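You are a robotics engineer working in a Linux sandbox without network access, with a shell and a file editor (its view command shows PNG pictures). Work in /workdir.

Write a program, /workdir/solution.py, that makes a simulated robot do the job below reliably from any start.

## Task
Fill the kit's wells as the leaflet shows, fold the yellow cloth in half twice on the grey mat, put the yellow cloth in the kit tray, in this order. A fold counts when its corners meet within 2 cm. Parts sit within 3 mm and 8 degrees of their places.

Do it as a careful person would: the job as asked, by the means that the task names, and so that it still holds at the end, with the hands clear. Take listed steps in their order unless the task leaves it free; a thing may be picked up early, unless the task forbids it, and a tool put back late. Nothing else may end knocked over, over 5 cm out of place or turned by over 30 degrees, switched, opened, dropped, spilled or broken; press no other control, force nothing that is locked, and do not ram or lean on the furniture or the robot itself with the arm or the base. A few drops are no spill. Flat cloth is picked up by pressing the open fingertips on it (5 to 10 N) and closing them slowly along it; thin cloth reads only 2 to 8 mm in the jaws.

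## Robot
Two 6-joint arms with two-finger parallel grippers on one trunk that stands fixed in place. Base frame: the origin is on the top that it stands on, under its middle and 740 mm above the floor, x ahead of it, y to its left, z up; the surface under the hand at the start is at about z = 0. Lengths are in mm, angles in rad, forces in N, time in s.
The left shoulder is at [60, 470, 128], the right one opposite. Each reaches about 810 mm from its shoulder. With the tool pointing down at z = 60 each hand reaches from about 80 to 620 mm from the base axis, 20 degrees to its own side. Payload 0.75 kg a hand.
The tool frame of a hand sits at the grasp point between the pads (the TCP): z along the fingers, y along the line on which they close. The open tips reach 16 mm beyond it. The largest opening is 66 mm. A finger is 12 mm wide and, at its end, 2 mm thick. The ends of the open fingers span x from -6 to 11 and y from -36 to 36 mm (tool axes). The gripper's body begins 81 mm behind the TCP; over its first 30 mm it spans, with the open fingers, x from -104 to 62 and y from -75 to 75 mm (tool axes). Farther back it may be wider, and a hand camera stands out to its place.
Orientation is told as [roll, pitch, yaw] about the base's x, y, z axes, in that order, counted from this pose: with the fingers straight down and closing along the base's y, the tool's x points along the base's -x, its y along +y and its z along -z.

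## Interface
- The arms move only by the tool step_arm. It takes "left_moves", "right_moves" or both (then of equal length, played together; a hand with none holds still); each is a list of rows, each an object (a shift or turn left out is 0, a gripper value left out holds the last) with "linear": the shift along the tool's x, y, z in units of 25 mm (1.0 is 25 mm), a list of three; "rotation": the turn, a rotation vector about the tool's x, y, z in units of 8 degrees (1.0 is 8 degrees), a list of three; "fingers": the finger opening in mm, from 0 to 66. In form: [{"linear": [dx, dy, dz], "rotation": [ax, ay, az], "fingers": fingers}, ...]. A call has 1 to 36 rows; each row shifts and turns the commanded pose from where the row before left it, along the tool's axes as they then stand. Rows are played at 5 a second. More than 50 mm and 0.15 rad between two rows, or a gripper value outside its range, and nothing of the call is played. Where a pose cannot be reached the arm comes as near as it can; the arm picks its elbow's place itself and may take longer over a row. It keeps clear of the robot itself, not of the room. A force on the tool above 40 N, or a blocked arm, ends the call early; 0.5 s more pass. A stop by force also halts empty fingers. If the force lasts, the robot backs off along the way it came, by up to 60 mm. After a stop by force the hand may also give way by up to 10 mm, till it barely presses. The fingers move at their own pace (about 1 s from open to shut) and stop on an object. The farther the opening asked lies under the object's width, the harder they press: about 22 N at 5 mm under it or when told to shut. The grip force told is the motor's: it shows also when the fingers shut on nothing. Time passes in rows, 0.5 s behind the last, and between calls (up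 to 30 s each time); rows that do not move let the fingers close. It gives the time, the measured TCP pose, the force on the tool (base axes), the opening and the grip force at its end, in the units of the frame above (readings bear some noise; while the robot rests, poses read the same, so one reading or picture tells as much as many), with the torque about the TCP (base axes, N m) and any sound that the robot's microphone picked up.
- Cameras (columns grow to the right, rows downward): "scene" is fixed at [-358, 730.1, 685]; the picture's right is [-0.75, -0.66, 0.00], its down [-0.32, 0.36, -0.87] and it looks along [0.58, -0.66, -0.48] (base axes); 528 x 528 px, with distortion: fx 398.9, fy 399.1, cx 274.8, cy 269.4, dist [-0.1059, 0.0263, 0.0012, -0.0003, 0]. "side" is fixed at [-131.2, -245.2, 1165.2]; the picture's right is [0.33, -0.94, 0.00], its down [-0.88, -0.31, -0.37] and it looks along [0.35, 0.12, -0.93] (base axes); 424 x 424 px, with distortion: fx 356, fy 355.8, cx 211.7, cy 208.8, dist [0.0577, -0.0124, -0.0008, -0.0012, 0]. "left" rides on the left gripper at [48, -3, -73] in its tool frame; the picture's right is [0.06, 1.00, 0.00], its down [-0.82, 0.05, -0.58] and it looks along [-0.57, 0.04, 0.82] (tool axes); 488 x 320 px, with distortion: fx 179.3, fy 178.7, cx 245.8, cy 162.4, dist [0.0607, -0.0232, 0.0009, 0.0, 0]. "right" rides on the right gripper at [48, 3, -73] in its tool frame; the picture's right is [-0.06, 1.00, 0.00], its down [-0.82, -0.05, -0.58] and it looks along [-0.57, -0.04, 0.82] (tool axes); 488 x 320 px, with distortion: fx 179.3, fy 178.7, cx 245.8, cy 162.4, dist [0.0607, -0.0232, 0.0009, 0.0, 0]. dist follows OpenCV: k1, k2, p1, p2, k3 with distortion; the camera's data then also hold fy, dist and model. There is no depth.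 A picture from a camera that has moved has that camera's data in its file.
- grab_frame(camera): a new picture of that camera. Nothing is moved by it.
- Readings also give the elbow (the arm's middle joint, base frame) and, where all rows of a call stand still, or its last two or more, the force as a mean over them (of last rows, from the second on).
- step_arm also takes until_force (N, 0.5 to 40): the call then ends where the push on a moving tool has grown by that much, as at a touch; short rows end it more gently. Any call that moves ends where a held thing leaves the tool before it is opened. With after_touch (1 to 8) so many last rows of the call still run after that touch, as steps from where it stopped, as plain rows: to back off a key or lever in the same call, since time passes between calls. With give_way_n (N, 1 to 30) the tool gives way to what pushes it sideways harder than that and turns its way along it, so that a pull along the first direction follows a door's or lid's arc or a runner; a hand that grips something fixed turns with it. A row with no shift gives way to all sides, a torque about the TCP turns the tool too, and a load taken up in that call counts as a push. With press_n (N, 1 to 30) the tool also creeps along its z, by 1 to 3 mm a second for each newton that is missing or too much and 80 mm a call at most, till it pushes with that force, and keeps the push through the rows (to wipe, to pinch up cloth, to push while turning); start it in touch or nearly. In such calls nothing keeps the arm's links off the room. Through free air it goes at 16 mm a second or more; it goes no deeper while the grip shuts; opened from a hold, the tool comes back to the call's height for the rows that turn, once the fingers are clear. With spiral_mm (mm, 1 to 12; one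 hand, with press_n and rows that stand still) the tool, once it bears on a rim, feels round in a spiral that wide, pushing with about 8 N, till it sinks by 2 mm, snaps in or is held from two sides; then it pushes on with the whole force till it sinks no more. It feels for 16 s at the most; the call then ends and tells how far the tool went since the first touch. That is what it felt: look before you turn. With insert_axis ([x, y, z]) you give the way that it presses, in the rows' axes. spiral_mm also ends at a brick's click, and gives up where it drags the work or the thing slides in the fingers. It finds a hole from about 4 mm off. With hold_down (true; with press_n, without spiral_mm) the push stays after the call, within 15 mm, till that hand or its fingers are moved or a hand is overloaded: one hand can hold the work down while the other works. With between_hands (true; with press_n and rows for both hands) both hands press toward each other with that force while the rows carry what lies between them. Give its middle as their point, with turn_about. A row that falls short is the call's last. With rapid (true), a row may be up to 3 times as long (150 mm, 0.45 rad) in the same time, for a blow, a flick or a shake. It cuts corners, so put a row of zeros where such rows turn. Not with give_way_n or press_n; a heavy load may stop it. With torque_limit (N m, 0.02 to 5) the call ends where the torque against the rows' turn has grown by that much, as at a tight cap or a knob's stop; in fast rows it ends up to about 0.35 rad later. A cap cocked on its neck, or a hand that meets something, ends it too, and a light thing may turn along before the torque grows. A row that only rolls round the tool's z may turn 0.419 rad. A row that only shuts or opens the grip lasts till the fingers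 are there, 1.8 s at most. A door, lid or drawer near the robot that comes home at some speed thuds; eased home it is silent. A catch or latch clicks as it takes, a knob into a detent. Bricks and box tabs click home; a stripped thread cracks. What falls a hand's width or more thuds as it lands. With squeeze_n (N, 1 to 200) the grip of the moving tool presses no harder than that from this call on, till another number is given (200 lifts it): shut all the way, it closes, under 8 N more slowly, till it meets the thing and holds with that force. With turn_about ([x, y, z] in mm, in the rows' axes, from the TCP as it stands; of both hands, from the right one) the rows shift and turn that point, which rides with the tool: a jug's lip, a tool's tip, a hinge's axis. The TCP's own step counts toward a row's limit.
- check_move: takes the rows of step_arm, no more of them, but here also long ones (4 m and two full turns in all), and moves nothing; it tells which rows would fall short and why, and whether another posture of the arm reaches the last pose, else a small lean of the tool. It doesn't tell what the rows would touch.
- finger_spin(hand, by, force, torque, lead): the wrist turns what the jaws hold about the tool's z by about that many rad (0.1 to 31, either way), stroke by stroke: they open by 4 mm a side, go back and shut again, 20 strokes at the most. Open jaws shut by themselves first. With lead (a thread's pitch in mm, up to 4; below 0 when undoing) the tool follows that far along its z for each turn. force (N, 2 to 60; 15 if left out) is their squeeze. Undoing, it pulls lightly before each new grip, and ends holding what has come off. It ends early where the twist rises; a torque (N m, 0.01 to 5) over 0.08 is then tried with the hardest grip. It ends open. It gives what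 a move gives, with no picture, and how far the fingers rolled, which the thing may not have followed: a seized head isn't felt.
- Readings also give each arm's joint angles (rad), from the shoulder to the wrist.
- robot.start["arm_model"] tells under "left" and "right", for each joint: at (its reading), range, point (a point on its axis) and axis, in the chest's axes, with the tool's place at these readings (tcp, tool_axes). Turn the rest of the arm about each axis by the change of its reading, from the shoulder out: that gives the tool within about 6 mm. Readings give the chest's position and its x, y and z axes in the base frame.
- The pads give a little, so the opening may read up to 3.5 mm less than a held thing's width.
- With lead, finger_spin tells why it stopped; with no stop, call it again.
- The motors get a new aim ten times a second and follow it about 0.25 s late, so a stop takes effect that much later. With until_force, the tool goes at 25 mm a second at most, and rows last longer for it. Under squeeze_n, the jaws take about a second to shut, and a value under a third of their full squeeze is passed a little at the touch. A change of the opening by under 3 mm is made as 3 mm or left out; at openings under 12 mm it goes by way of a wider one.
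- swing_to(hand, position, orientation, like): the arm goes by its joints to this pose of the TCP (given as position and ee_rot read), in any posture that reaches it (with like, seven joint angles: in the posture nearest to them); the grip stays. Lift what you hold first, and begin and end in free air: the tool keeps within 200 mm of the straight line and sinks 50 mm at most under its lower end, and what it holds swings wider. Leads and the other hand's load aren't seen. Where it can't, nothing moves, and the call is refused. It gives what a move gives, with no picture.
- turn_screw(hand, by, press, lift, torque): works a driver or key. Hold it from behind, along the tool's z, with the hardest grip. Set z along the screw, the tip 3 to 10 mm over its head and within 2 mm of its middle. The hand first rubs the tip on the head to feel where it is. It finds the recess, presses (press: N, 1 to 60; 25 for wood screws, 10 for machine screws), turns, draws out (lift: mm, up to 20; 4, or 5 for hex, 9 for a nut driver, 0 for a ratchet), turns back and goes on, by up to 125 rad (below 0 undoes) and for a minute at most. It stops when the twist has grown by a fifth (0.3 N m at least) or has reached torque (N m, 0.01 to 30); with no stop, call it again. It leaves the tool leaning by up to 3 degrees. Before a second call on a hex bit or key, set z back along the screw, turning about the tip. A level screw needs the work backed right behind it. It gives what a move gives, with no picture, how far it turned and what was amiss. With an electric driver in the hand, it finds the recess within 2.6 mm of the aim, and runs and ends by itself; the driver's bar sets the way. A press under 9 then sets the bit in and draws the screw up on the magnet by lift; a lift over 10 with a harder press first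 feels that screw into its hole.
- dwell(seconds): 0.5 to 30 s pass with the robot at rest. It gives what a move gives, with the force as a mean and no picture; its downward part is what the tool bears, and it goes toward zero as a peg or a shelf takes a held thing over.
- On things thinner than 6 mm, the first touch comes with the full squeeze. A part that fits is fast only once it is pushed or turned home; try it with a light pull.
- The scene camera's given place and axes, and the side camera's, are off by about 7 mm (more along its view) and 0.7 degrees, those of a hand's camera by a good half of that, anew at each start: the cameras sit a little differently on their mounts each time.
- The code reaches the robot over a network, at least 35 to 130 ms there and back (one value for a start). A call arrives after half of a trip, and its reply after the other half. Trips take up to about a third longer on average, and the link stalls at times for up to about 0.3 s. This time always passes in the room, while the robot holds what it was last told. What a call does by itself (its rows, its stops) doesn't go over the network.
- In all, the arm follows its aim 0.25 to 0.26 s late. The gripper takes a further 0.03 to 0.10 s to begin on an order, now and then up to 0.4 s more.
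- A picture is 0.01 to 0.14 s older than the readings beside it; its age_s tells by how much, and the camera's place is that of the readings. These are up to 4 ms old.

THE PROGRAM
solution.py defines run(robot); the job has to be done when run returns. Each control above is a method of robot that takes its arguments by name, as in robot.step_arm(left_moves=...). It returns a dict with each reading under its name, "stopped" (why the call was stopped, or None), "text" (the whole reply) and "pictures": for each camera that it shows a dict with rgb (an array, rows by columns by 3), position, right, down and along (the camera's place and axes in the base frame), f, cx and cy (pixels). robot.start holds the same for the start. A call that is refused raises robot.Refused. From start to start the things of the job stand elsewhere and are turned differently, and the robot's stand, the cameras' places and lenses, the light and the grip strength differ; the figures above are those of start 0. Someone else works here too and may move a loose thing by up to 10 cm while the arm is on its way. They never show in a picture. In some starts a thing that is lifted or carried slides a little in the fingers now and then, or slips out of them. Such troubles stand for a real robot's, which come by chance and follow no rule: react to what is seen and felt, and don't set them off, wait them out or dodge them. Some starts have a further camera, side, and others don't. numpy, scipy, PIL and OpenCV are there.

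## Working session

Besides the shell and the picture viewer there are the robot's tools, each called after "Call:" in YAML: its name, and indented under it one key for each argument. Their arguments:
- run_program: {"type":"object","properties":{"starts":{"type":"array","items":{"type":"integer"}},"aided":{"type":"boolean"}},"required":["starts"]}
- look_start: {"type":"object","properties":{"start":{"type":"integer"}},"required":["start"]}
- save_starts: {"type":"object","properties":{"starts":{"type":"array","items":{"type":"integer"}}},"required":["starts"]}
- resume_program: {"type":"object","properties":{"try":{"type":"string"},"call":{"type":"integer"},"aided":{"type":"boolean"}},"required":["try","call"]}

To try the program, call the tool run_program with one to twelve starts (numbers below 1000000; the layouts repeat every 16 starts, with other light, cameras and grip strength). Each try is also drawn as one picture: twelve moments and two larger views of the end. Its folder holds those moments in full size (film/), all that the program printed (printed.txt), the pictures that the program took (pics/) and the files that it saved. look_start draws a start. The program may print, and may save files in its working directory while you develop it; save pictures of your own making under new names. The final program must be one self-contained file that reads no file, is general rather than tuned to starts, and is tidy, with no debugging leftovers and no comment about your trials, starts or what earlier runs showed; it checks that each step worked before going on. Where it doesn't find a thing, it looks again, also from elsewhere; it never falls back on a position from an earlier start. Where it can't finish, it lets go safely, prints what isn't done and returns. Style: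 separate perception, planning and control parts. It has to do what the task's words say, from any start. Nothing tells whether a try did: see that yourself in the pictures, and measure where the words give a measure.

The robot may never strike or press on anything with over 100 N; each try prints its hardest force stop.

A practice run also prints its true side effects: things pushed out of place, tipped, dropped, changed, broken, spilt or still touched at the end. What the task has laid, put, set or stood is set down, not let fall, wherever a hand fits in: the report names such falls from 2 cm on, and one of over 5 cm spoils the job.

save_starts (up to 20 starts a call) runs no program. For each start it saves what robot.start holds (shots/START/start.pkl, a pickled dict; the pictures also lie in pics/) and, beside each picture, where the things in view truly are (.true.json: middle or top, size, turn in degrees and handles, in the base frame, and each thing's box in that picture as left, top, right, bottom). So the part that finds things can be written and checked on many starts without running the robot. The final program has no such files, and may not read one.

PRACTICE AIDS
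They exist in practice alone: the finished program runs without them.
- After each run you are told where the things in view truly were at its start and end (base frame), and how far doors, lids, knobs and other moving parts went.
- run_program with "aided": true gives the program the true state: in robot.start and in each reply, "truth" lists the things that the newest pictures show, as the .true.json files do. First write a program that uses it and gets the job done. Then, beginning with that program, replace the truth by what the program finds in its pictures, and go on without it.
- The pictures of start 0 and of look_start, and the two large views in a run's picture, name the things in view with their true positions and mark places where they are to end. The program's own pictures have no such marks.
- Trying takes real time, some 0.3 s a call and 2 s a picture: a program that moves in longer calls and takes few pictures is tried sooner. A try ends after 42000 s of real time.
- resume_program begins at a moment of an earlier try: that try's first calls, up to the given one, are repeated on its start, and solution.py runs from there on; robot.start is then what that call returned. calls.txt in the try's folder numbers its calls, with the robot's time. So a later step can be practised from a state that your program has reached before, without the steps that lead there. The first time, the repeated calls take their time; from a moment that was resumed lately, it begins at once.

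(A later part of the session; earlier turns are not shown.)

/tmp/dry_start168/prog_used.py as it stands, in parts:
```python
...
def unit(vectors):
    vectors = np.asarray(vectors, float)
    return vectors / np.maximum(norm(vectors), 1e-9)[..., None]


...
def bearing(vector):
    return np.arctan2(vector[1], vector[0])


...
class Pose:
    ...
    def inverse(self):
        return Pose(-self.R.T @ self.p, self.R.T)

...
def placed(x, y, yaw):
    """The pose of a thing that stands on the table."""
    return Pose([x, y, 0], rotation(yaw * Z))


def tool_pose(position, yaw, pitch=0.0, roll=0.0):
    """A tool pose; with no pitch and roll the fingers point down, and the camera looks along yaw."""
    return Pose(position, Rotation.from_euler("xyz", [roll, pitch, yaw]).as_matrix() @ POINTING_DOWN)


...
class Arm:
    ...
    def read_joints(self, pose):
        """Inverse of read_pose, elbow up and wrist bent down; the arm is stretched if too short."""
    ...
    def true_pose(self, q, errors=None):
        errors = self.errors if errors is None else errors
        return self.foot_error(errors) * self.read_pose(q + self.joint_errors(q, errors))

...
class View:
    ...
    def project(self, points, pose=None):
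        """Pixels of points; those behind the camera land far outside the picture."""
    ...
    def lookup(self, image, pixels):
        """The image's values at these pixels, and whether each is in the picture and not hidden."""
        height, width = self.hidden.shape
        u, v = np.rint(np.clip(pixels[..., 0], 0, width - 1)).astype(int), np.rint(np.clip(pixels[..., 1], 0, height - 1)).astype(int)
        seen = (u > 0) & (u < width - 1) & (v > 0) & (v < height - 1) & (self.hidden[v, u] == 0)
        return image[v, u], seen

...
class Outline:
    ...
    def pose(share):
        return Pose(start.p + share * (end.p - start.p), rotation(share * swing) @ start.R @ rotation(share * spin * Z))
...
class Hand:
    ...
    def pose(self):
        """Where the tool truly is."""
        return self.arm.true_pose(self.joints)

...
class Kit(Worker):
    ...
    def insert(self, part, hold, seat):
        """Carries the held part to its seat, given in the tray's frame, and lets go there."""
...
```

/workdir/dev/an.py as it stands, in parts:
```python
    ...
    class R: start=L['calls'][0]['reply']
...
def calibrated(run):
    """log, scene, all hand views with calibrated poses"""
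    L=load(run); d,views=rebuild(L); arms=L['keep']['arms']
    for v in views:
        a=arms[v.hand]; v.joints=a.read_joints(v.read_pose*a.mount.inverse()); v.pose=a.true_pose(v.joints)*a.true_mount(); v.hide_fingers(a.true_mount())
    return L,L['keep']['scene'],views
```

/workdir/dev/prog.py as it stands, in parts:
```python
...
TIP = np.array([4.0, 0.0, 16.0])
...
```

View /tmp/s.png

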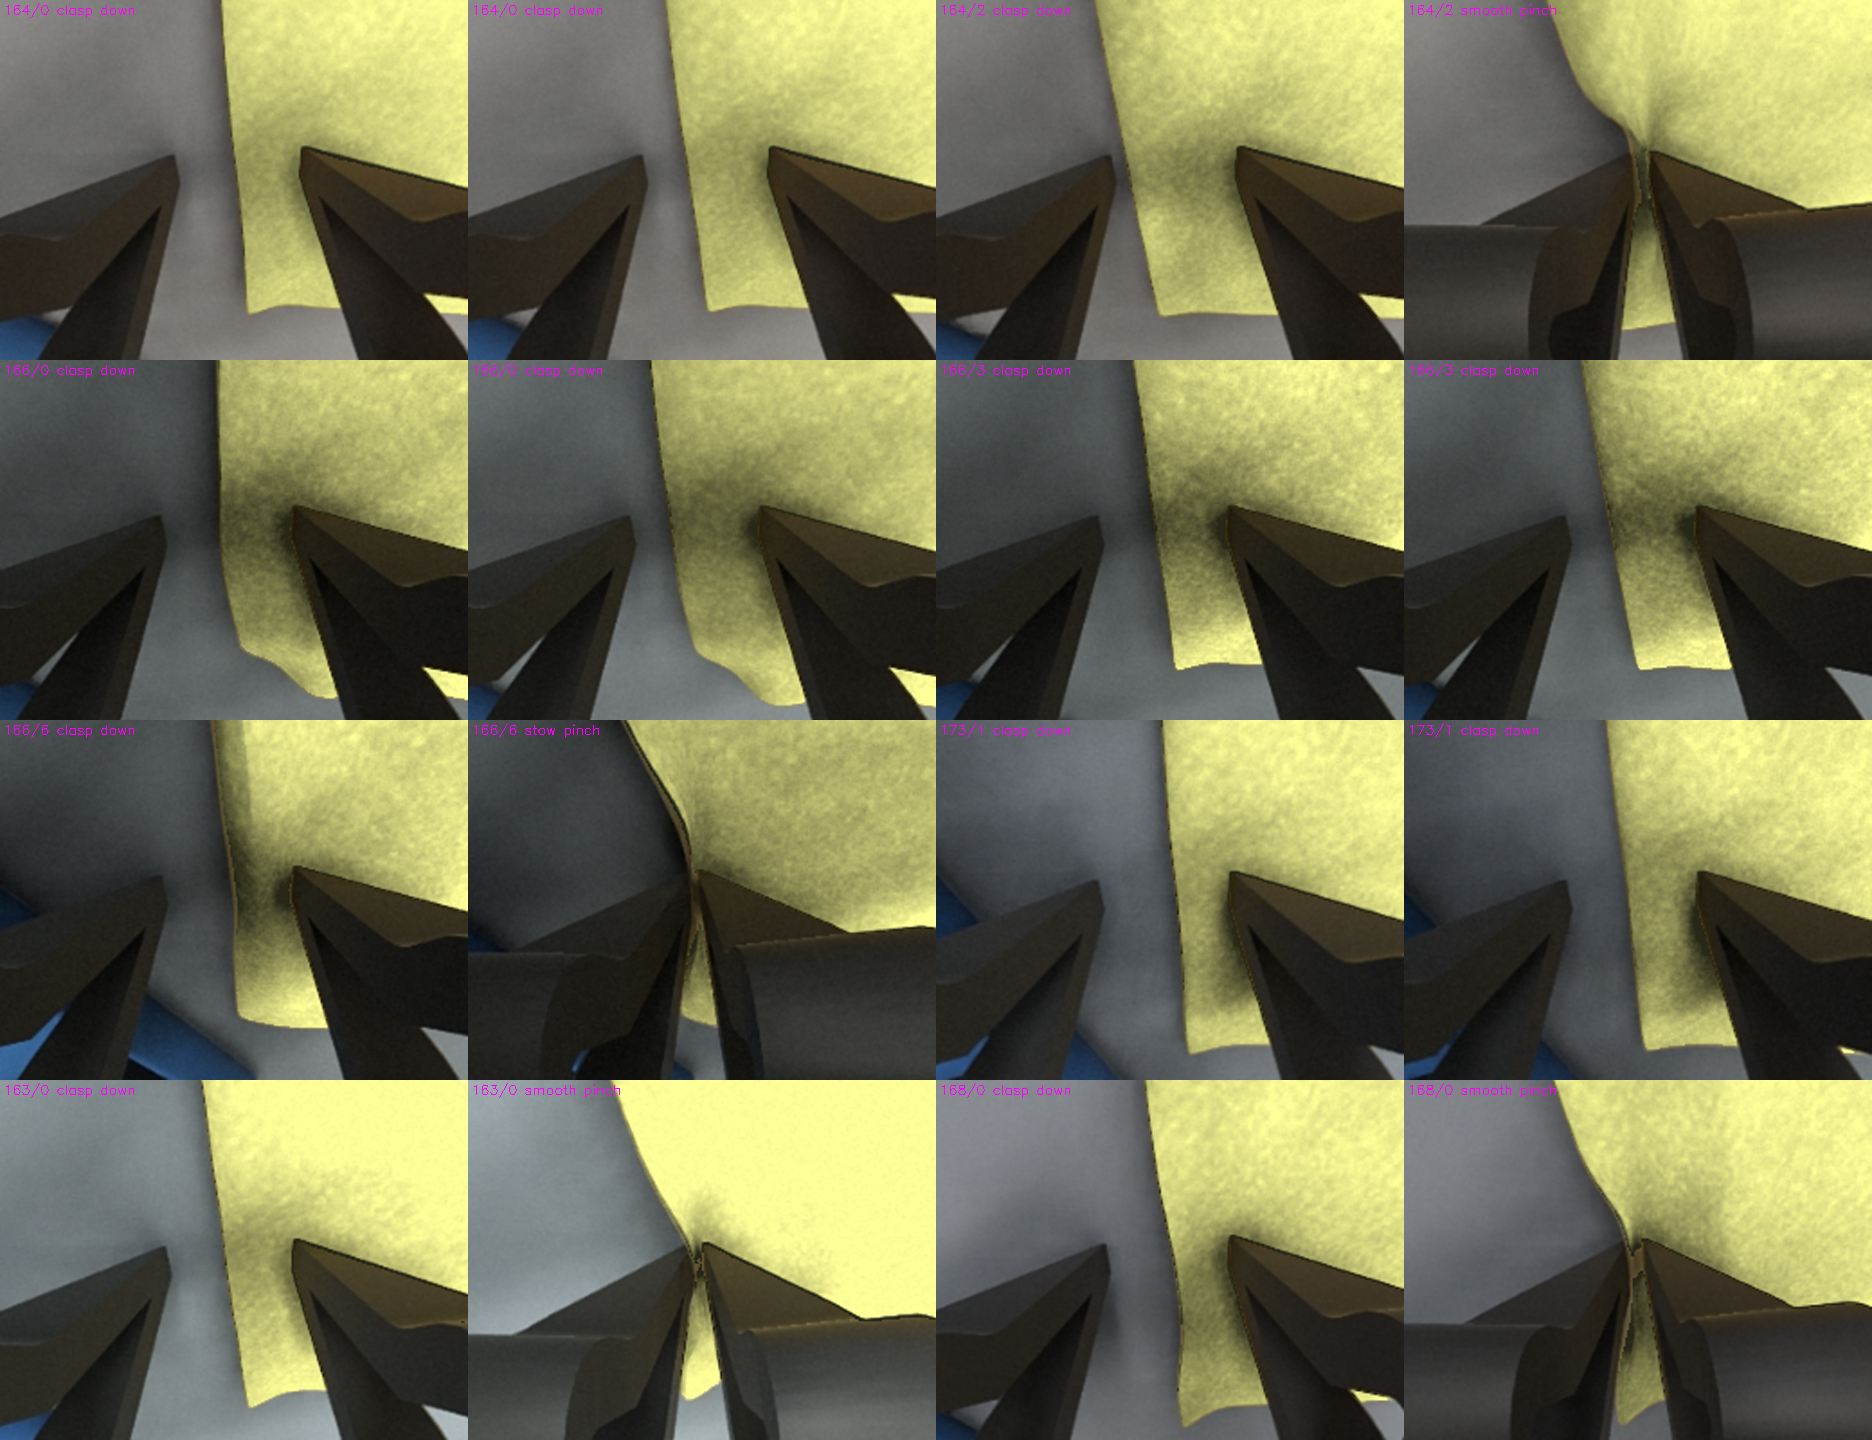

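```bash
cd /workdir && python3 - <<'E'
import sys; sys.path.insert(0,'dev')
from an import *
for s in (163,164,165,166,167,168,169,170,173,174):
    L,sc,vs=calibrated(f'041_start{s}'); S=L['keep']['snaps']; off=L['keep']['off']; arm=L['keep']['arms']['right']
    for j,(tag,a,b) in enumerate(S):
        if tag!='clasp down': continue
        v=[v for v in vs if a<=v.index<b and v.hand=='right'][0]; pose=arm.true_pose(v.joints); t=L['calls'][b-1]['truth']['yellow cloth']; C=off(np.array(t['own_corners']))
        ax=unit((pose(TIP)-C.mean(0))*[1,1,0]); ax=unit(pose.R[:,1]*[1,1,0])*np.sign(pose.R[:,1]@ax); f=placed(*pose(TIP)[:2],bearing(ax)); g=f.inverse(); side=np.sign(pose.R[:,1]@ax)
        fin=lambda pose,gap,s,x=0: g(pose(TIP+s*side*gap/2*Y+x*X))
        xs=np.arange(-15,30,.25); e=[]
        for y in (-20,20,40):
            pts=f(np.c_[xs,0*xs+y,0*xs+5]); val,seen=v.lookup(v.yellowness,v.project(pts)); k=np.flatnonzero((val>.45)&seen); e.append(xs[k[-1]] if len(k) else np.nan)
        c=L['calls'][b]; assert c['name']=='step_arm'
        r=c['reply']; p2=arm.true_pose(arm.read_joints(tool_pose(r['right_position'],*r['right_ee_rot'][::-1])))
        i0=fin(pose,v.gap,-1); i1=fin(p2,r['right_finger_gap'],-1)
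        print(s,'gap',r['right_finger_gap'],'edge-inner',np.array(e)-i0[0],'inner z',np.array([fin(pose,v.gap,-1,x)[2] for x in (-8,8)]),'outer z',np.array([fin(pose,v.gap,1,x)[2] for x in (-8,8)]),'moved',i1-i0,'top',t['top_z'],'side',side)
E
```

```text
163 gap 3.4 edge-inner [20.8 19.8 18.3] inner z [5.4 3.4] outer z [5.7 3.7] moved [-0.9 -0.2  6.5] top 31.0 side -1.0
164 gap 0.0 edge-inner [20.2 18.9 18.4] inner z [5.8 3.9] outer z [5.8 3.9] moved [-1.6 -0.6  1.6] top 26.0 side -1.0
164 gap 0.0 edge-inner [24.9 23.4 22.7] inner z [5.6 3.6] outer z [5.5 3.6] moved [-0.9 -0.7  0.7] top 26.0 side -1.0
164 gap 4.0 edge-inner [32.3 32.  31. ] inner z [3.6 1.7] outer z [3.4 1.5] moved [-0.2 -1.3  0.6] top 26.0 side -1.0
165 gap 3.6 edge-inner [18.7 15.4 15.9] inner z [4.  3.9] outer z [4.3 4.2] moved [-3.3  0.6  4.9] top 20.0 side -1.0
165 gap 3.8 edge-inner [20.  18.8 19. ] inner z [6.8 4.9] outer z [6.9 5. ] moved [-1.2 -1.  -0. ] top 14.0 side -1.0
166 gap 0.0 edge-inner [19.4 21.7 19.4] inner z [5.6 3.7] outer z [5.5 3.6] moved [ 0.8 -0.7 -0.3] top 33.0 side -1.0
166 gap 0.0 edge-inner [25.4 26.4 25.1] inner z [5.7 3.8] outer z [5.5 3.6] moved [-0.2  0.6  0.7] top 34.0 side -1.0
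166 gap 4.4 edge-inner [34.4 35.4 34.4] inner z [3.6 1.6] outer z [3.5 1.5] moved [-0.8 -0.9  0.2] top 34.0 side -1.0
166 gap 0.0 edge-inner [21.4 20.9 19.9] inner z [6.9 5. ] outer z [6.9 4.9] moved [ 0.8 -2.2  0.1] top 23.0 side -1.0
166 gap 0.0 edge-inner [25.2 24.7 24.2] inner z [5.6 3.7] outer z [5.5 3.6] moved [-0.8  0.2 -0.1] top 23.0 side -1.0
166 gap 3.6 edge-inner [32.2 32.  31. ] inner z [3.6 1.7] outer z [3.6 1.7] moved [ 0.9 -2.3  1.6] top 24.0 side -1.0
166 gap 2.1 edge-inner [17.1 15.9 16.4] inner z [6.2 4.3] outer z [6.2 4.3] moved [ 0.8 -0.9  1.1] top 30.0 side -1.0
167 gap 5.5 edge-inner [14.6 13.6 13.4] inner z [6.9 4.9] outer z [6.8 4.9] moved [-1.7 -1.4  2.6] top 18.0 side -1.0
167 gap 5.3 edge-inner [14.1 12.6 12.4] inner z [5.2 5.2] outer z [5.1 5.1] moved [-3.2 -1.2  1.2] top 19.0 side -1.0
167 gap 5.3 edge-inner [14. 12. 12.] inner z [6.3 4.4] outer z [6.3 4.3] moved [-3.4 -0.3  1.4] top 19.0 side -1.0
168 gap 4.6 edge-inner [19.3 15.8 16.3] inner z [3.8 3.8] outer z [3.8 3.8] moved [-3.3 -0.8  4.2] top 18.0 side -1.0
168 gap 5.4 edge-inner [19.  18.3 18.3] inner z [5. 5.] outer z [5.1 5.1] moved [-3.8 -1.7  0.7] top 16.0 side -1.0
168 gap 3.8 edge-inner [18.2 16.7 18. ] inner z [6. 6.] outer z [5.8 5.9] moved [-1.6  1.2  0.2] top 16.0 side -1.0
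169 gap 3.4 edge-inner [18.6 17.8 18.3] inner z [5.1 3.2] outer z [5.  3.1] moved [-1.8 -3.1  3.8] top 25.0 side -1.0
170 gap 4.4 edge-inner [15.8 13.3 13.6] inner z [7.8 5.9] outer z [7.9 6. ] moved [-2.4 -0.8  2.3] top 18.0 side -1.0
170 gap 4.9 edge-inner [15.8 14.1 13.6] inner z [7.  5.1] outer z [6.8 4.9] moved [-2.9 -1.7  1. ] top 20.0 side -1.0
170 gap 4.9 edge-inner [13.  12.2 11.5] inner z [7. 5.] outer z [6.9 4.9] moved [-3.9 -1.1  0.3] top 15.0 side -1.0
173 gap 3.8 edge-inner [12.  12.5 11.8] inner z [7.4 5.5] outer z [7.2 5.2] moved [-4.1  0.5  3.8] top 17.0 side -1.0
173 gap 0.0 edge-inner [16.5 15.3 15. ] inner z [5.5 5.5] outer z [5.5 5.5] moved [ 0.  -0.5 -0.6] top 16.0 side -1.0
173 gap 0.0 edge-inner [20.9 20.7 20.2] inner z [4.9 4.9] outer z [5. 5.] moved [-0.9 -0.1 -0.7] top 19.0 side -1.0
173 gap 3.4 edge-inner [29.6 29.4 29.4] inner z [3.5 3.6] outer z [3.3 3.3] moved [-2.2  0.1  0.3] top 20.0 side -1.0
174 gap 3.4 edge-inner [21.5 20.  20.2] inner z [5.9 3.9] outer z [5.8 3.8] moved [-2.1 -0.7  1.7] top 21.0 side -1.0
174 gap 3.4 edge-inner [20.3 18.8 18.8] inner z [5.9 4. ] outer z [6.  4.1] moved [-1.8 -1.1  2.1] top 15.0 side -1.0
174 gap 3.4 edge-inner [20.8 19.8 20.1] inner z [6.4 4.5] outer z [6.4 4.5] moved [-2.2 -0.5  2.4] top 16.0 side -1.0
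174 gap 3.6 edge-inner [19.7 19.5 20.2] inner z [7.3 5.3] outer z [7.1 5.1] moved [-2.1 -2.2  0.7] top 15.0 side -1.0
```

```bash
cd /workdir && for s in 163 166 171 165 168; do echo == $s; awk '/RESULT first fold/{p=1} p; /RESULT second fold/{p=0}' runs/041_start$s/log.txt | grep -vE "bare" | cut -c1-230; done; echo; grep -v "PULL\|touch" runs/041_start172/log.txt | awk '/LOOK none/{p=1} p' | cut -c1-200 | head -70
```

```text
== 163
[233 331s] RESULT first fold pairs [7, 7, 294, 295, 295, 297] C [[-136, 141, 5], [-113, -153, 13], [-113, -152, 6], [-130, 143, 3]] 13.0 | seen 48 [147, 147, 295, 297] 0.5 3.9 ok
[233 331s] MOVE second fold -85 {'left': (array([161.2, 143. ,   0.1]), array([   0.,    0., -100.]), array([   0.,    0., -100.])), 'right': (array([257.3,  79.7,   1.9]), array([-30.,  20., -93.]), array([-28.,  22., -93.]))}
[245 352s] touch r [0.9 0.3 2.5]
[247 360s] pinched r 7N gap 6.2
[252 370s] pinched l 0N gap 4.7 r -2N gap 3.1
[254 370s] second fold pinch [[-105, -95, 5], [113, -86, 14], [113, -88, 6], [-111, -89, 4]] [[0, -58, 13], [2, 57, 21]] [4.7, 3.1] 41.0
[270 397s] RESULT second fold pairs [8, 11, 13, 18, 18, 24] C [[-92, -106, 9], [-94, -83, 1], [-100, -92, 2], [-102, -98, 7]] 29.0 | seen 25 [146, 147, 151, 154] 3.0 6.3 ok
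== 166
[245 352s] RESULT first fold pairs [5, 8, 295, 295, 299, 299] C [[-127, -147, 6], [-129, -147, 1], [-127, 152, 2], [-134, 148, 1]] 16.0 | seen 49 [146, 147, 296, 302] 1.2 5.5 ok
[245 352s] MOVE second fold -82 {'left': (array([157.3, 151.5,   0.1]), array([   0.,    0., -100.]), array([   0.,    0., -100.])), 'right': (array([249.4,  83.6,   1.9]), array([-29.,  21., -93.]), array([-28.,  22., -93.]))}
[254 370s] touch r [0.7 0.5 1.5]
[256 380s] pinched r 9N gap 3.6
[261 390s] pinched l 0N gap 4.0 r -2N gap 2.3
[263 390s] second fold pinch [[112, -84, 6], [113, -88, 1], [-118, -80, 3], [-113, -84, 2]] [[2, -54, 15], [2, 58, 20]] [4.0, 2.3] 41.0
[279 417s] RESULT second fold pairs [2, 7, 7, 19, 19, 25] C [[-97, -94, 1], [-114, -89, 6], [-119, -84, 5], [-113, -87, 7]] 32.0 | seen 25 [147, 147, 158, 159] 4.4 11.9 ok
[513 765s] RESULT first fold pairs [5, 8, 291, 295, 298, 302] C [[-129, -153, 4], [-131, -149, 1], [-130, 149, 2], [-133, 142, 3]] 12.0 | seen 48 [145, 149, 292, 302] 2.8 4.8 ok
[513 765s] MOVE second fold -82 {'left': (array([155.7, 149.4,   0.1]), array([   0.,    0., -100.]), array([   0.,    0., -100.])), 'right': (array([248.3,  81.9,   1.9]), array([-29.,  21., -93.]), array([-28.,  22., -93.]))}
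[523 784s] touch r [-0.4 -0.4  2. ]
[525 794s] pinched r 5N gap 4.8
[529 802s] pinched l 0N gap 4.6 r -1N gap 4.8
[531 802s] second fold pinch [[113, -89, 4], [112, -91, 1], [-117, -88, 3], [-108, -88, 3]] [[-1, -58, 11], [0, 56, 22]] [4.6, 4.8] 37.0
[547 828s] RESULT second fold pairs [5, 6, 8, 9, 9, 10] C [[-105, -94, 1], [-112, -91, 4], [-114, -94, 7], [-105, -92, 7]] 23.0 | seen 25 [146, 149, 152, 155] 2.1 4.4 ok
== 171
[238 326s] RESULT first fold pairs [9, 10, 292, 294, 294, 296] C [[-135, 149, 3], [-131, -144, 12], [-130, -142, 2], [-127, 152, 1]] 14.0 | seen 49 [147, 149, 295, 298] 1.1 4.4 ok
[238 326s] MOVE second fold -86 {'left': (array([158.8, 153.3,   0.1]), array([   0.,    0., -100.]), array([   0.,    0., -100.])), 'right': (array([251.1,  83.8,   2.4]), array([-38.,  28., -88.]), array([-37.,  29., -88.]))}
[248 345s] touch r [ 2.4 -0.7  0.9]
[250 353s] pinched r 8N gap 4.8
[255 363s] pinched l -1N gap 4.2 r -2N gap 4.5
[257 363s] second fold pinch [[-96, -100, 4], [118, -82, 12], [121, -80, 4], [-100, -97, 2]] [[-1, -61, 14], [0, 57, 16]] [4.2, 4.5] 41.0
[273 389s] RESULT second fold pairs [3, 13, 23, 25, 36, 38] C [[-91, -102, 6], [-110, -86, 1], [-121, -80, 2], [-92, -100, 4]] 26.0 | seen 26 [144, 145, 165, 168] 10.9 17.7 not
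== 165
[286 387s] RESULT first fold pairs [2, 3, 297, 298, 298, 299] C [[-135, 147, 3], [-133, -151, 6], [-131, -152, 4], [-135, 146, 1]] 9.0 | seen 48 [147, 148, 294, 298] 1.0 4.0 ok
[286 387s] MOVE second fold -83 {'left': (array([154.6, 150.8,   0.1]), array([   0.,    0., -100.]), array([   0.,    0., -100.])), 'right': (array([246.6,  81.5,   1.9]), array([-29.,  22., -93.]), array([-37.,  29., -88.]))}
[297 407s] touch r [ 2.5 -0.6  4.1]
[299 411s] pinched r 8N gap 3.1
[304 420s] pinched l 1N gap 4.2 r -1N gap 3.1
[306 420s] second fold pinch [[-114, -87, 3], [117, -85, 5], [119, -85, 4], [-115, -87, 1]] [[2, -54, 15], [1, 56, 23]] [4.2, 3.1] 37.0
[322 446s] RESULT second fold pairs [3, 6, 7, 11, 15, 16] C [[-106, -92, 6], [-91, -93, 1], [-102, -90, 1], [-107, -93, 4]] 20.0 | seen 25 [148, 149, 152, 152] 1.2 2.3 ok
== 168
[244 359s] RESULT first fold pairs [3, 7, 293, 295, 297, 299] C [[-134, 143, 6], [-131, -152, 5], [-130, -150, 3], [-134, 147, 1]] 12.0 | seen 49 [148, 148, 295, 298] 0.8 5.1 ok
[244 359s] MOVE second fold -112 {'right': (array([250.3,  94.5,   2.4]), array([-38.,  28., -88.]), array([-37.,  29., -88.])), 'left': (array([156.6, 162.9,   1.9]), array([ 29., -21., -93.]), array([ 28., -22., -93.]))}
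[254 379s] touch r [-2.4 -2.3  4.2]
[256 388s] pinched r 6N gap 5.4
[260 401s] pinched r -1N gap 5.4 l 2N gap 5.7
[262 401s] second fold pinch [[-112, -85, 6], [120, -84, 5], [119, -84, 3], [-116, -88, 1]] [[2, -57, 13], [0, 59, 20]] [5.7, 5.4] 34.0
[278 428s] RESULT second fold pairs [5, 5, 6, 7, 9, 10] C [[-108, -89, 10], [-107, -91, 1], [-112, -89, 1], [-111, -91, 6]] 13.0 | seen 25 [149, 149, 151, 153] 2.0 2.0 ok
[468 719s] RESULT first fold pairs [5, 8, 295, 296, 298, 299] C [[-131, 152, 2], [-130, -145, 8], [-130, -147, 1], [-126, 150, 1]] 14.0 | seen 49 [147, 148, 295, 298] 0.8 2.8 ok
[468 719s] MOVE second fold -106 {'right': (array([252.3,  82.4,   1.9]), array([-29.,  22., -93.]), array([-37.,  29., -88.])), 'left': (array([160. , 152.2,   1.9]), array([ 29., -22., -93.]), array([ 28., -22., -93.]))}
[477 738s] touch r [-0.1 -0.9  1.9]
[479 747s] pinched r 9N gap 7.0
[484 762s] pinched r -1N gap 4.9 l 0N gap 6.2
[486 762s] second fold pinch [[-116, -90, 3], [116, -86, 7], [118, -89, 1], [-116, -89, 1]] [[1, -57, 15], [1, 58, 15]] [6.2, 4.9] 37.0
[502 789s] RESULT second fold pairs [1, 3, 4, 12, 13, 14] C [[-104, -104, 5], [-91, -103, 1], [-102, -106, 2], [-104, -104, 4]] 18.0 | seen 25 [148, 150, 151, 151] 2.4 3.1 ok

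[144 198s] LOOK none 4 [[75, 180, 4], [133, 121, 1], [94, 82, 35], [199, 214, 1]] [65, 83, 104, 114, 129, 172] 0.27 59.0 | seen 24 [77, 157, 199, 203] 35.9 58.3 not
[144 198s] MOVE pull -5 {'left': (array([165.3, 192.7,   0.1]), array([   0.,    0., -100.]), array([   0.,    0., -100.]))}
[146 201s] bare 199 1
[160 221s] LOOK pull 4 [[152, 289, 1], [119, 126, 11], [272, 186, 7], [425, 361, 1]] [158, 164, 167, 232, 283, 386] 0.63 32.0 | seen 60 [113, 190, 304, 340] 30.6 71.0 not
[160 221s] MOVE pull -5 {'left': (array([256.3, 110.2,   0.7]), array([ 12.,   0., -99.]), array([ 12.,   0., -99.]))}
[162 225s] bare 1376 0
[176 245s] LOOK pull 4 [[171, 218, 1], [249, -62, 12], [374, 46, 6], [455, 291, 1]] [165, 258, 266, 292, 293, 409] 0.88 31.0 | seen 84 [202, 289, 314, 314] 20.1 18.4 not
[176 245s] EDGE True [(array([140.6, 216.3]), 'c0@30 m0.92'), (array([217. , -64.6]), 'c1@32 m0.78')]
[176 245s] MOVE spread near -54 {'left': (array([171.2, 210.6,   0.1]), array([   0.,    0., -100.]), array([  0.,  24., -97.])), 'right': (array([240.1, -42.8,   1.3]), array([  6., -23., -97.]), arr
[180 255s] bare 2315 0
[181 255s] bare 539 48
[190 266s] LOOK none 4 [[171, 218, 1], [249, -62, 12], [374, 46, 6], [455, 291, 1]] [165, 258, 266, 292, 293, 409] 0.88 31.0 | seen 84 [201, 292, 313, 315] 19.7 15.6 not
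[190 266s] EDGE True [(array([141.1, 216.3]), 'c0@30 m0.83'), (array([215.2, -65.6]), 'c1@34 m0.86')]
[190 266s] MOVE spread near -55 {'left': (array([171.2, 211.8,   0.1]), array([   0.,    0., -100.]), array([  0.,  36., -93.])), 'right': (array([240.3, -45.1,   1.3]), array([  6., -23., -97.]), arr
[201 293s] pinched l 11N gap 3.2 r 8N gap 2.0
[217 321s] LOOK spread near 4 [[96, 349, 1], [71, 55, 10], [365, 64, 1], [353, 362, 1]] [258, 295, 295, 298, 392, 417] 0.95 16.0 | seen 92 [258, 294, 301, 302] 9.4 4.9 not
[217 321s] MOVE slide away -1 {'left': (array([302.2, 212.1,   0.1]), array([   0.,    0., -100.]), array([   0.,    0., -100.]))}
[219 325s] bare 1511 0
[233 343s] LOOK slide away 4 [[121, 346, 4], [130, 56, 10], [423, 64, 1], [412, 363, 1]] [290, 292, 294, 299, 413, 417] 1.0 10.0 | seen 96 [292, 293, 296, 296] 1.3 2.8 ok
[233 343s] MOVE first fold -47 {'right': (array([243.2,  81. ,   0.7]), array([ -0.,  12., -99.]), array([   0.,    0., -100.])), 'left': (array([235.9, 333.2,   0.1]), array([   0.,    0., -100.]), a
[237 355s] bare 3016 102
[238 355s] bare 1379 0
[246 372s] pinched r 7N gap 2.9 l 11N gap 3.2
[262 397s] RESULT first fold pairs [30, 60, 270, 297, 300, 327] C [[-99, 144, 4], [-87, -152, 8], [-140, -123, 2], [-100, 174, 1]] 21.0 | seen 52 [141, 163, 307, 310] 6.5 14.6 not
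[262 397s] MOVE spread near -71 {'right': (array([69.8, 55.4,  7.4]), array([-31., -18., -93.]), array([-31.,   0., -95.])), 'left': (array([248. , 237.9,   5.6]), array([   0.,    0., -100.]), array(
[266 410s] bare 1691 141
[275 422s] LOOK none 4 [[257, 257, 4], [89, 13, 8], [64, 67, 2], [275, 281, 1]] [30, 60, 270, 297, 300, 327] 0.55 21.0 | seen 52 [139, 165, 308, 310] 6.4 14.4 not
[275 422s] not clear between
[275 422s] MOVE spread near -63 {'right': (array([68.6, 54.6,  7.4]), array([-31., -18., -93.]), array([-31.,   0., -95.])), 'left': (array([250.4, 238.6,   5.6]), array([   0.,    0., -100.]), array(
[279 438s] SHORT ["row 4 (row 4: the arm would meet the robot's body; short by 5.0 mm and 0.0 rad)"]
[282 442s] HINDERED a hand met something
[291 454s] LOOK none 4 [[257, 257, 4], [89, 13, 8], [64, 67, 2], [275, 281, 1]] [30, 60, 270, 297, 300, 327] 0.55 21.0 | seen 52 [140, 164, 308, 311] 6.4 14.0 not
[291 454s] MOVE spread near -64 {'right': (array([79.5, 63.5,  6.8]), array([-21., -12., -97.]), array([  0.,  12., -99.])), 'left': (array([238.6, 226.4,   6.2]), array([ -9.,  -9., -99.]), array([-6
[295 468s] bare 1923 174
[304 480s] LOOK none 4 [[257, 257, 4], [89, 13, 8], [64, 67, 2], [275, 281, 1]] [30, 60, 270, 297, 300, 327] 0.55 21.0 | seen 52 [141, 163, 305, 311] 7.2 15.0 not
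[304 480s] MOVE spread near -72 {'right': (array([81.2, 65.2,  6.8]), array([-21., -12., -97.]), array([   0.,    0., -100.])), 'left': (array([238.1, 227.1,   6.2]), array([ -9.,  -9., -99.]), array(
[316 507s] stands r [-0.2  1.2  1.4] l [ 0.3 -0.1  0.1]
[317 516s] skim r z 10.1 gap 0.0 l z 3.7 gap 2.2
[320 521s] skim r z 9.0 gap 0.0
[323 526s] skim r z 4.5 gap 0.0
[326 531s] skim r z 4.2 gap 0.0
[329 536s] skim r z 3.9 gap 0.0
[332 546s] skim r z 1.4 gap 2.5
[332 546s] pinched r 2N gap 2.5 l 1N gap 2.2
[334 546s] spread near pinch [[267, 248, 2], [80, 27, 12], [71, 58, 6], [270, 278, 1]] [[237, 229, 4], [82, 65, 3]] [2.2, 2.5] 25.0
[350 578s] LOOK spread near 4 [[96, 328, 1], [328, 184, 1], [69, 80, 17], [207, 242, 1]] [134, 140, 213, 249, 272, 280] 0.44 37.0 | seen 41 [149, 193, 206, 263] 18.8 67.2 not
[350 578s] MOVE pull -4 {'left': (array([276.5, 184.7,   0.7]), array([ 12.,   0., -99.]), array([ 12.,   0., -99.]))}
[352 583s] bare 80 0
[366 602s] LOOK pull 4 [[341, 273, 1], [429, -6, 1], [137, 25, 6], [270, 216, 1]] [91, 233, 273, 293, 294, 321] 0.59 42.0 | seen 55 [73, 277, 306, 326] 59.6 15.8 not
[366 602s] EDGE True [(array([107.5,  25. ]), 'c2@29 m0.88'), (array([394.3,  -5. ]), 'c1@35 m0.81')]
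[366 602s] MOVE spread away -65 {'right': (array([133.2,  54.9,   6.2]), array([ 12.,  -1., -99.]), array([ 31.,   0., -95.])), 'left': (array([370. ,  22.7,   6.8]), array([ 24.,  -3., -97.]), array(
[370 613s] bare 1405 87
[379 625s] LOOK none 4 [[341, 273, 1], [429, -6, 1], [137, 25, 6], [270, 216, 1]] [91, 233, 273, 293, 294, 321] 0.59 42.0 | seen 55 [76, 274, 308, 327] 59.7 16.3 not
[379 625s] EDGE True [(array([106.6,  25.9]), 'c2@30 m0.88'), (array([395.3,  -4.6]), 'c1@34 m0.84')]
[379 625s] MOVE spread away -62 {'right': (array([133.9,  55.7,   6.2]), array([ 12.,  -1., -99.]), array([ 31.,   0., -95.])), 'left': (array([366.4,  22. ,   6.8]), array([ 24.,  -3., -97.]), array(
[391 647s] stands r [-0.5  0.9  0.3] l [-0.1 -0.2 -0.6]
[392 650s] skim r z 6.3 gap 0.0 l z 5.2 gap 0.0
[395 654s] skim r z 7.0 gap 0.0 l z 4.8 gap 0.0
[398 662s] skim r z 3.0 gap 0.0 l z 2.2 gap 2.2
[401 667s] skim r z 2.4 gap 0.0
[404 672s] skim r z 2.0 gap 0.0
[407 676s] skim r z -0.4 gap 0.0
[410 682s] skim r z -0.7 gap 0.0
[413 686s] skim r z -0.7 gap 0.0
[416 692s] skim r z -0.9 gap 0.0
[419 696s] skim r z -0.5 gap 0.0
[422 701s] skim r z -0.6 gap 0.0
[422 701s] pinched r 8N gap 0.0 l 2N gap 2.2
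[424 706s] HINDERED a hand has missed the cloth
[433 718s] LOOK none 4 [[347, 269, 1], [428, -8, 1], [139, 24, 7], [274, 216, 1]] [91, 235, 272, 288, 291, 322] 0.58 42.0 | seen 55 [84, 265, 305, 317] 57.3 14.4 not
```

```bash
cd /workdir && head -30 runs/041_start172/log.txt | cut -c1-220; for s in $(seq 163 174); do head -4 runs/041_start$s/log.txt | grep -v PARAM | cut -c1-200 | head -2; done; cat src/35_scene.py
```

```text
[0 0s] PARAM 131 55
[27 25s] mats [(300, 240), (340, 261), (147, 195)]
[27 25s] agreeing 1909
[27 25s] parts [None, array([333.6, -57. ,   0. ]), array([ 350.6, -152.2,    0. ]), array([ 393.4, -224.3,    0. ]), array([ 383.3, -408.6,    0. ])]
[38 57s] again swab tube [377.3  15.9   0. ]
[40 60s] tray fit 134 [-0.7 -0.3  0. ]
[42 63s] aim swab tube [ 0.8 -0.6  0. ]
[45 66s] aim swab tube [-0.3 -0.8  0. ]
[49 70s] gripped 24.7 [ 3.8  0.1 11.1]
[52 74s] held [-0.4  0.   0.4] [0.  0.1 0. ] 24.7
[52 74s] tray fit 64 [ 0.3 -0.6  0. ]
[54 76s] lined [-2.4 -0.5 -0.7]
[57 80s] down [-1.1  1.5 20. ] [ 2.2  1.4 -4.4] 24.7
[59 81s] held [-0.7 -0.2  0.3] [ 0.2 -0.5  0. ] 24.7
[59 81s] tray fit 70 [-0.6 -0.1  0. ]
[61 84s] lined [-1.  -0.4 -1.7]
[64 88s] down [-0.2  1.   0.1] [ 1.1 -0.3 -3. ] 24.7
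[67 91s] seen swab tube 1.0 15
[69 93s] aim air blower [0.3 0.3 0. ]
[71 96s] aim air blower [ 0.  -0.2  0. ]
[72 97s] gripped 33.7 [ 3.7 -0.6 10.9]
[75 101s] held [ 0.9  0.1 -1.3] [-0.1  0.8  0. ] 33.7
[75 101s] tray fit 62 [-0.   0.6  0. ]
[77 104s] lined [0.8 0.6 0.4]
[80 109s] down [0.1 0.4 1.2] [ 0.3  0.5 -0.6] 33.7
[83 112s] seen air blower 0.95 41
[85 118s] aim dust brush [0.2 1.1 0. ]
[87 120s] aim dust brush [ 0. -0.  0.]
[89 122s] gripped 20.0 [ 3.4  0.2 10.4]
[92 126s] held [-0.8 -0.8 -0.3] [0.1 0.1 0. ] 20.0
[27 25s] mats [(355, 271), (358, 271), (252, 246)]
[27 25s] agreeing 2547
[27 25s] mats [(343, 272), (342, 272), (293, 251)]
[27 25s] agreeing 2505
[27 24s] mats [(332, 272), (334, 272), (279, 251)]
[27 24s] agreeing 2661
[27 24s] mats [(377, 269), (375, 269), (195, 246)]
[27 24s] agreeing 2360
[27 25s] mats [(368, 276), (368, 276), (294, 260)]
[27 25s] agreeing 2695
[27 26s] mats [(330, 218), (329, 219), (261, 206)]
[27 26s] agreeing 2440
[27 25s] mats [(360, 267), (363, 267), (294, 240)]
[27 25s] agreeing 2772
[27 25s] mats [(382, 272), (380, 272), (329, 255)]
[27 25s] agreeing 2609
[27 24s] mats [(351, 272), (352, 273), (336, 271)]
[27 24s] agreeing 2608
[27 25s] mats [(300, 240), (340, 261), (147, 195)]
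[27 25s] agreeing 1909
[27 24s] mats [(396, 275), (398, 276), (396, 275)]
[27 24s] agreeing 2575
[27 24s] mats [(352, 269), (352, 269), (265, 257)]
[27 24s] agreeing 2721


# ======================================================================================
# Perception: tray, mat and leaflet, and the arms' calibration on them
# ======================================================================================

def outline(half, count):
    """Points round a level rectangle of these half sides, at the height half[2]."""
    run = np.linspace(-0.85, 0.85, count)
    return np.concatenate([grid([-1, 1], run, [1]), grid(run, [-1, 1], [1])]) * half


TRAY_TEMPLATE = [("blue", np.r_[grid(np.linspace(-120, 50, 4), [-112, -60, 60, 112], [15]), grid([-120, 50], [-20, 20], [15])]),
                 ("dark", grid([78, 124], np.linspace(-112, 112, 6), [FOAM_TOP])),
                 ("not blue", outline(TRAY_RIM + [16, 16, -15], 5))]
MAT_TEMPLATE = [("not wood", outline(MAT_HALF - [12, 12, 0], 12)), ("wood", outline(MAT_HALF + [12, 12, 0], 12))]


def leaflet_face(up, across):
    """Points in the plane of the leaflet's front, by share of its height and by y."""
    spots = grid(up, across)
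    return np.c_[LEAFLET_HALF[0] * (spots[:, 0] - 1), spots[:, 1], LEAFLET_HEIGHT * spots[:, 0]]


LEAFLET_TEMPLATE = [("white", np.r_[leaflet_face([0.03, 0.86], np.linspace(-200, 200, 9)),
                                    leaflet_face(np.linspace(0.1, 0.8, 6), [-204, 204])]),
                    ("not white", np.r_[grid([-LEAFLET_HALF[0] - 9], np.linspace(-200, 200, 12), [0]),
                                        leaflet_face(np.linspace(0.03, 0.3, 5), [-222, 222])])]


def tray_edges(eye):
    """The tray's edges that show from a point in its frame: those out of blue, and those out of black."""
    blue, black = [], []
    for axis, run in ((X, 112 * Y), (Y, 116 * X)):
        for outward in (axis, -axis):
            beyond = eye @ outward - TRAY_RIM @ axis
            if abs(beyond - 10) > 30:
                size = TRAY_RIM if beyond < 0 else TRAY_FOOT
                middle = (outward + Z) * size
                blue.append(Edge.line(middle - run, middle + run, outward, 32))
    for corner, other, inward in (((1, -1), (1, 1), -X), ((1, 1), (0.6, 1), -Y), ((1, -1), (0.6, -1), Y)):
        start, end = (np.r_[ends * TRAY_INSIDE, FOAM_TOP] for ends in (np.array(corner), np.array(other)))
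        if (eye - start) @ inward < 0:
            start, end = at_height(start, TRAY_RIM[2]), at_height(end, TRAY_RIM[2])
        blue.append(Edge.line(start + 10 * unit(end - start), end - 4 * unit(end - start), inward, int(norm(end - start) / 6)))
    middle = np.array([FOAM_FRONT, 0, FOAM_TOP if eye[0] > FOAM_FRONT else TRAY_FLOOR])
    blue.append(Edge.line(middle - 116 * Y, middle + 116 * Y, X, 36))
    angles = np.linspace(0, 2 * np.pi, 20, endpoint=False)
    for part in PARTS:
        centre = np.array([WELLS_X, part.well_y, FOAM_TOP])
        rim = centre + part.well_radius * heading(angles)
        on_floor = rim + (rim - eye) * (FOAM_TOP - TRAY_FLOOR) / (eye[2] - FOAM_TOP)
        beyond = norm((on_floor - centre)[:, :2]) - part.well_radius
        blue.append(Edge.circle(centre, part.well_radius, angles[beyond < -2.5]))
        black.append(Edge.circle(centre, part.well_radius, angles[beyond > 3.5]))
    return Edge.joined(blue), Edge.joined(black)


def sight_tray(view, camera, reach):
    blue, black = tray_edges(camera.p)
    return Sighting.joined([sight(view, camera, blue, view.rgb[..., 2] - view.rgb[..., 0], reach, 12),
                            sight(view, camera, black, -view.rgb.mean(2), min(reach, 3), 6)])


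def sight_mat(view, camera, reach):
    edges = [Edge.line(outward * MAT_HALF - 0.95 * run * MAT_HALF, outward * MAT_HALF + 0.95 * run * MAT_HALF, outward, 40)
             for outward, run in ((X, Y), (-X, Y), (Y, X), (-Y, X))]
    return sight(view, camera, Edge.joined(edges), view.rgb[..., 2] - view.rgb[..., 0], reach, 14)


def finger_edges(gap):
    edges = []
    for side in (1, -1):
        near, far, back, outer, flank = np.array([[9.1, 0, 16], [-0.9, 0, 16], [-15.1, 3.3, -30], [9.1, 1.5, 16], [14.8, 10.8, -10]]) * [1, side, 1] + side * gap / 2 * Y
        for start, end, outward, count in ((near, far, Z, 6), (far, back, -X, 12), (outer, flank, X + side * Y, 12)):
            edges.append(Edge.line(start + 0.15 * (end - start), end - 0.15 * (end - start), outward, count))
    return Edge.joined(edges)


def sight_fingers(views, mount):
    """The open fingers' outline in the median of a hand's views, where all else is blurred away."""
    view, grey = views[0], np.median([v.rgb.mean(2) for v in views], 0)
    edge = finger_edges(view.gap)
    shifts = grid(*[range(-12, 13)] * 3)
    inside, outside = (view.lookup(np.minimum(grey, 110), view.project(edge.points + sign * 1.5 * edge.outward - shifts[:, None], mount))[0]
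                       for sign in (-1, 1))
    twist, spread = np.r_[shifts[(outside - inside).sum(1).argmax()], 0, 0, 0], Arm.ERROR_SPREAD[13:]
    for reach in (5, 2.5):
        found = sight(view, mount.nudged(twist), edge, -grey, reach, 12, use_hidden=True)
        twist = robust_fit(lambda x: found.misses(view, mount.nudged(x)), twist, 0, spread, reach / 10)
    return found, twist


@dataclass
class Scene:
    """What is known of the things on the table."""
    tray: Pose = None
    mat: Pose = None
    leaflet: Pose = None
    parts: dict = field(default_factory=dict)
    seated: list = field(default_factory=list)

    def set_tray(self, tray):
        """Gives the tray a new pose; the parts in its wells go with it."""
        for part in self.seated:
            self.parts[part] = tray * self.tray.inverse() * self.parts[part]
        self.tray = tray

    def floor_at(self, point):
        return TRAY_FLOOR * (abs(self.tray.inverse()(point)[:2]) < TRAY_INSIDE).all()


def turned_onto_mat(view, mat):
    """The view's pose, turned by up to some degrees so that the mat lies where the view shows it."""
    turns = grid(*[np.arange(-7, 7.1, 1) * DEG] * 3)
    matrices = Rotation.from_rotvec(turns).as_matrix()
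    scores = likeness(view, MAT_TEMPLATE, lambda points: (mat(points) - view.pose.p) @ matrices + view.pose.p)
    scores = scores - 0.1 * (norm(turns) / DEG) ** 2
    return view.pose.nudged(np.r_[0, 0, 0, turns[scores > scores.max() - 1].mean(0)])


def adjust(arms, views, fingers, landmarks, reaches):
    """Fits the arms' errors and the poses of landmarks, given as {sighter: pose}, to all views at once.

    Sets the errors and the views' poses; gives the landmarks' poses and how many of their edge points agree.
    """
    count = len(Arm.ERROR_SPREAD) * len(arms)
    spread = np.r_[np.tile(Arm.ERROR_SPREAD, len(arms)), [50, 50, 0.2] * len(landmarks)]
    x = np.r_[np.concatenate([arm.errors for arm in arms.values()]), np.zeros(3 * len(landmarks))]

    def unpack(x):
        errors = dict(zip(arms, x[:count].reshape(len(arms), -1)))
        cameras = [arms[v.hand].true_pose(v.joints, errors[v.hand]) * arms[v.hand].true_mount(errors[v.hand]) for v in views]
        return errors, cameras, [on_table(pose)(move) for pose, move in zip(landmarks.values(), x[count:].reshape(-1, 3))]

    def misses(x):
        errors, cameras, poses = unpack(x)
        result = [np.concatenate([seen.misses(view, pose.inverse() * camera) for seen, view, camera in zip(found, views, cameras)])
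                  for found, pose in zip(sightings, poses)]
        return result + [2 * seen.misses(view, arms[view.hand].true_mount(errors[view.hand])) for view, seen in fingers]

    poses = list(landmarks.values())
    for reach in reaches:
        sightings = [[sighter(view, pose.inverse() * view.pose, reach) for view in views] for sighter, pose in zip(landmarks, poses)]
        x = robust_fit(lambda x: np.concatenate(misses(x)), x, 0, spread, reach / 6, rounds=3)
        errors, _, poses = unpack(x)
        set_errors(arms, views, errors)
    return poses, int((abs(np.concatenate(misses(x)[:len(poses)])) < 0.7).sum())


def set_errors(arms, views, errors):
    """Gives the arms these errors, and their views the poses that follow."""
    for hand, arm in arms.items():
        arm.errors = errors[hand]
    for view in views:
        view.pose = arms[view.hand].true_pose(view.joints) * arms[view.hand].true_mount()
        view.hide_fingers(arms[view.hand].true_mount())


def calibrate(arms, views):
    """Finds mat, tray and leaflet in the hands' views, and the arms' errors with which all views agree; None if they don't."""
    fingers, first_errors, fits = [], {}, []
    for hand, arm in arms.items():
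        own = [view for view in views if view.hand == hand]
        seen, twist = sight_fingers(own, arm.mount)
        fingers.append((own[0], seen))
        first_errors[hand] = np.r_[np.zeros(13), twist]
    set_errors(arms, views, first_errors)
    guess = search_table(views, MAT_TEMPLATE, np.arange(120, 420, 15), np.arange(-220, 100, 15), np.arange(-12, 13, 4) * DEG)
    for mat in (guess.shifted(shift * X) for shift in (0, 40, -40)):
        set_errors(arms, views, first_errors)
        for view in views:
            view.pose = turned_onto_mat(view, mat)
        (mat,), agreeing = adjust(arms, views, fingers, {sight_mat: mat}, (12, 8, 4))
        fits.append((agreeing, mat, {hand: arm.errors for hand, arm in arms.items()}))
    LOG("mats", [(fit[0], round(fit[1].p[0])) for fit in fits])
    _, mat, errors = max(fits, key=lambda fit: fit[0])
    set_errors(arms, views, errors)
    (mat, tray), agreeing = adjust(arms, views, fingers, {sight_mat: mat, sight_tray: find_tray(views)}, (8, 5, 2.5))
    LOG("agreeing", agreeing)
    return Scene(tray, mat, find_leaflet(views)) if agreeing > 1500 else None


def find_leaflet(views):
    return search_table(views, LEAFLET_TEMPLATE, np.arange(380, 640, 12), np.arange(-320, 240, 16), np.arange(-15, 16, 5) * DEG)


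def find_tray(views):
    return search_table(views, TRAY_TEMPLATE, np.arange(0, 420, 24), np.arange(-420, 330, 24), np.arange(-180, 180, 12) * DEG, tries=6)


def fit_tray(views, tray, spread=3):
    """The tray's pose as close views show it, or None if it isn't about where it was."""
    pose, agreeing = track(views, sight_tray, on_table(tray), spread * np.array([1, 1, 1 / 300]), (6, 3, 2))
    LOG("tray fit", agreeing, pose.p - tray.p)
    return pose if agreeing >= 15 * len(views) ** 2 else None
```

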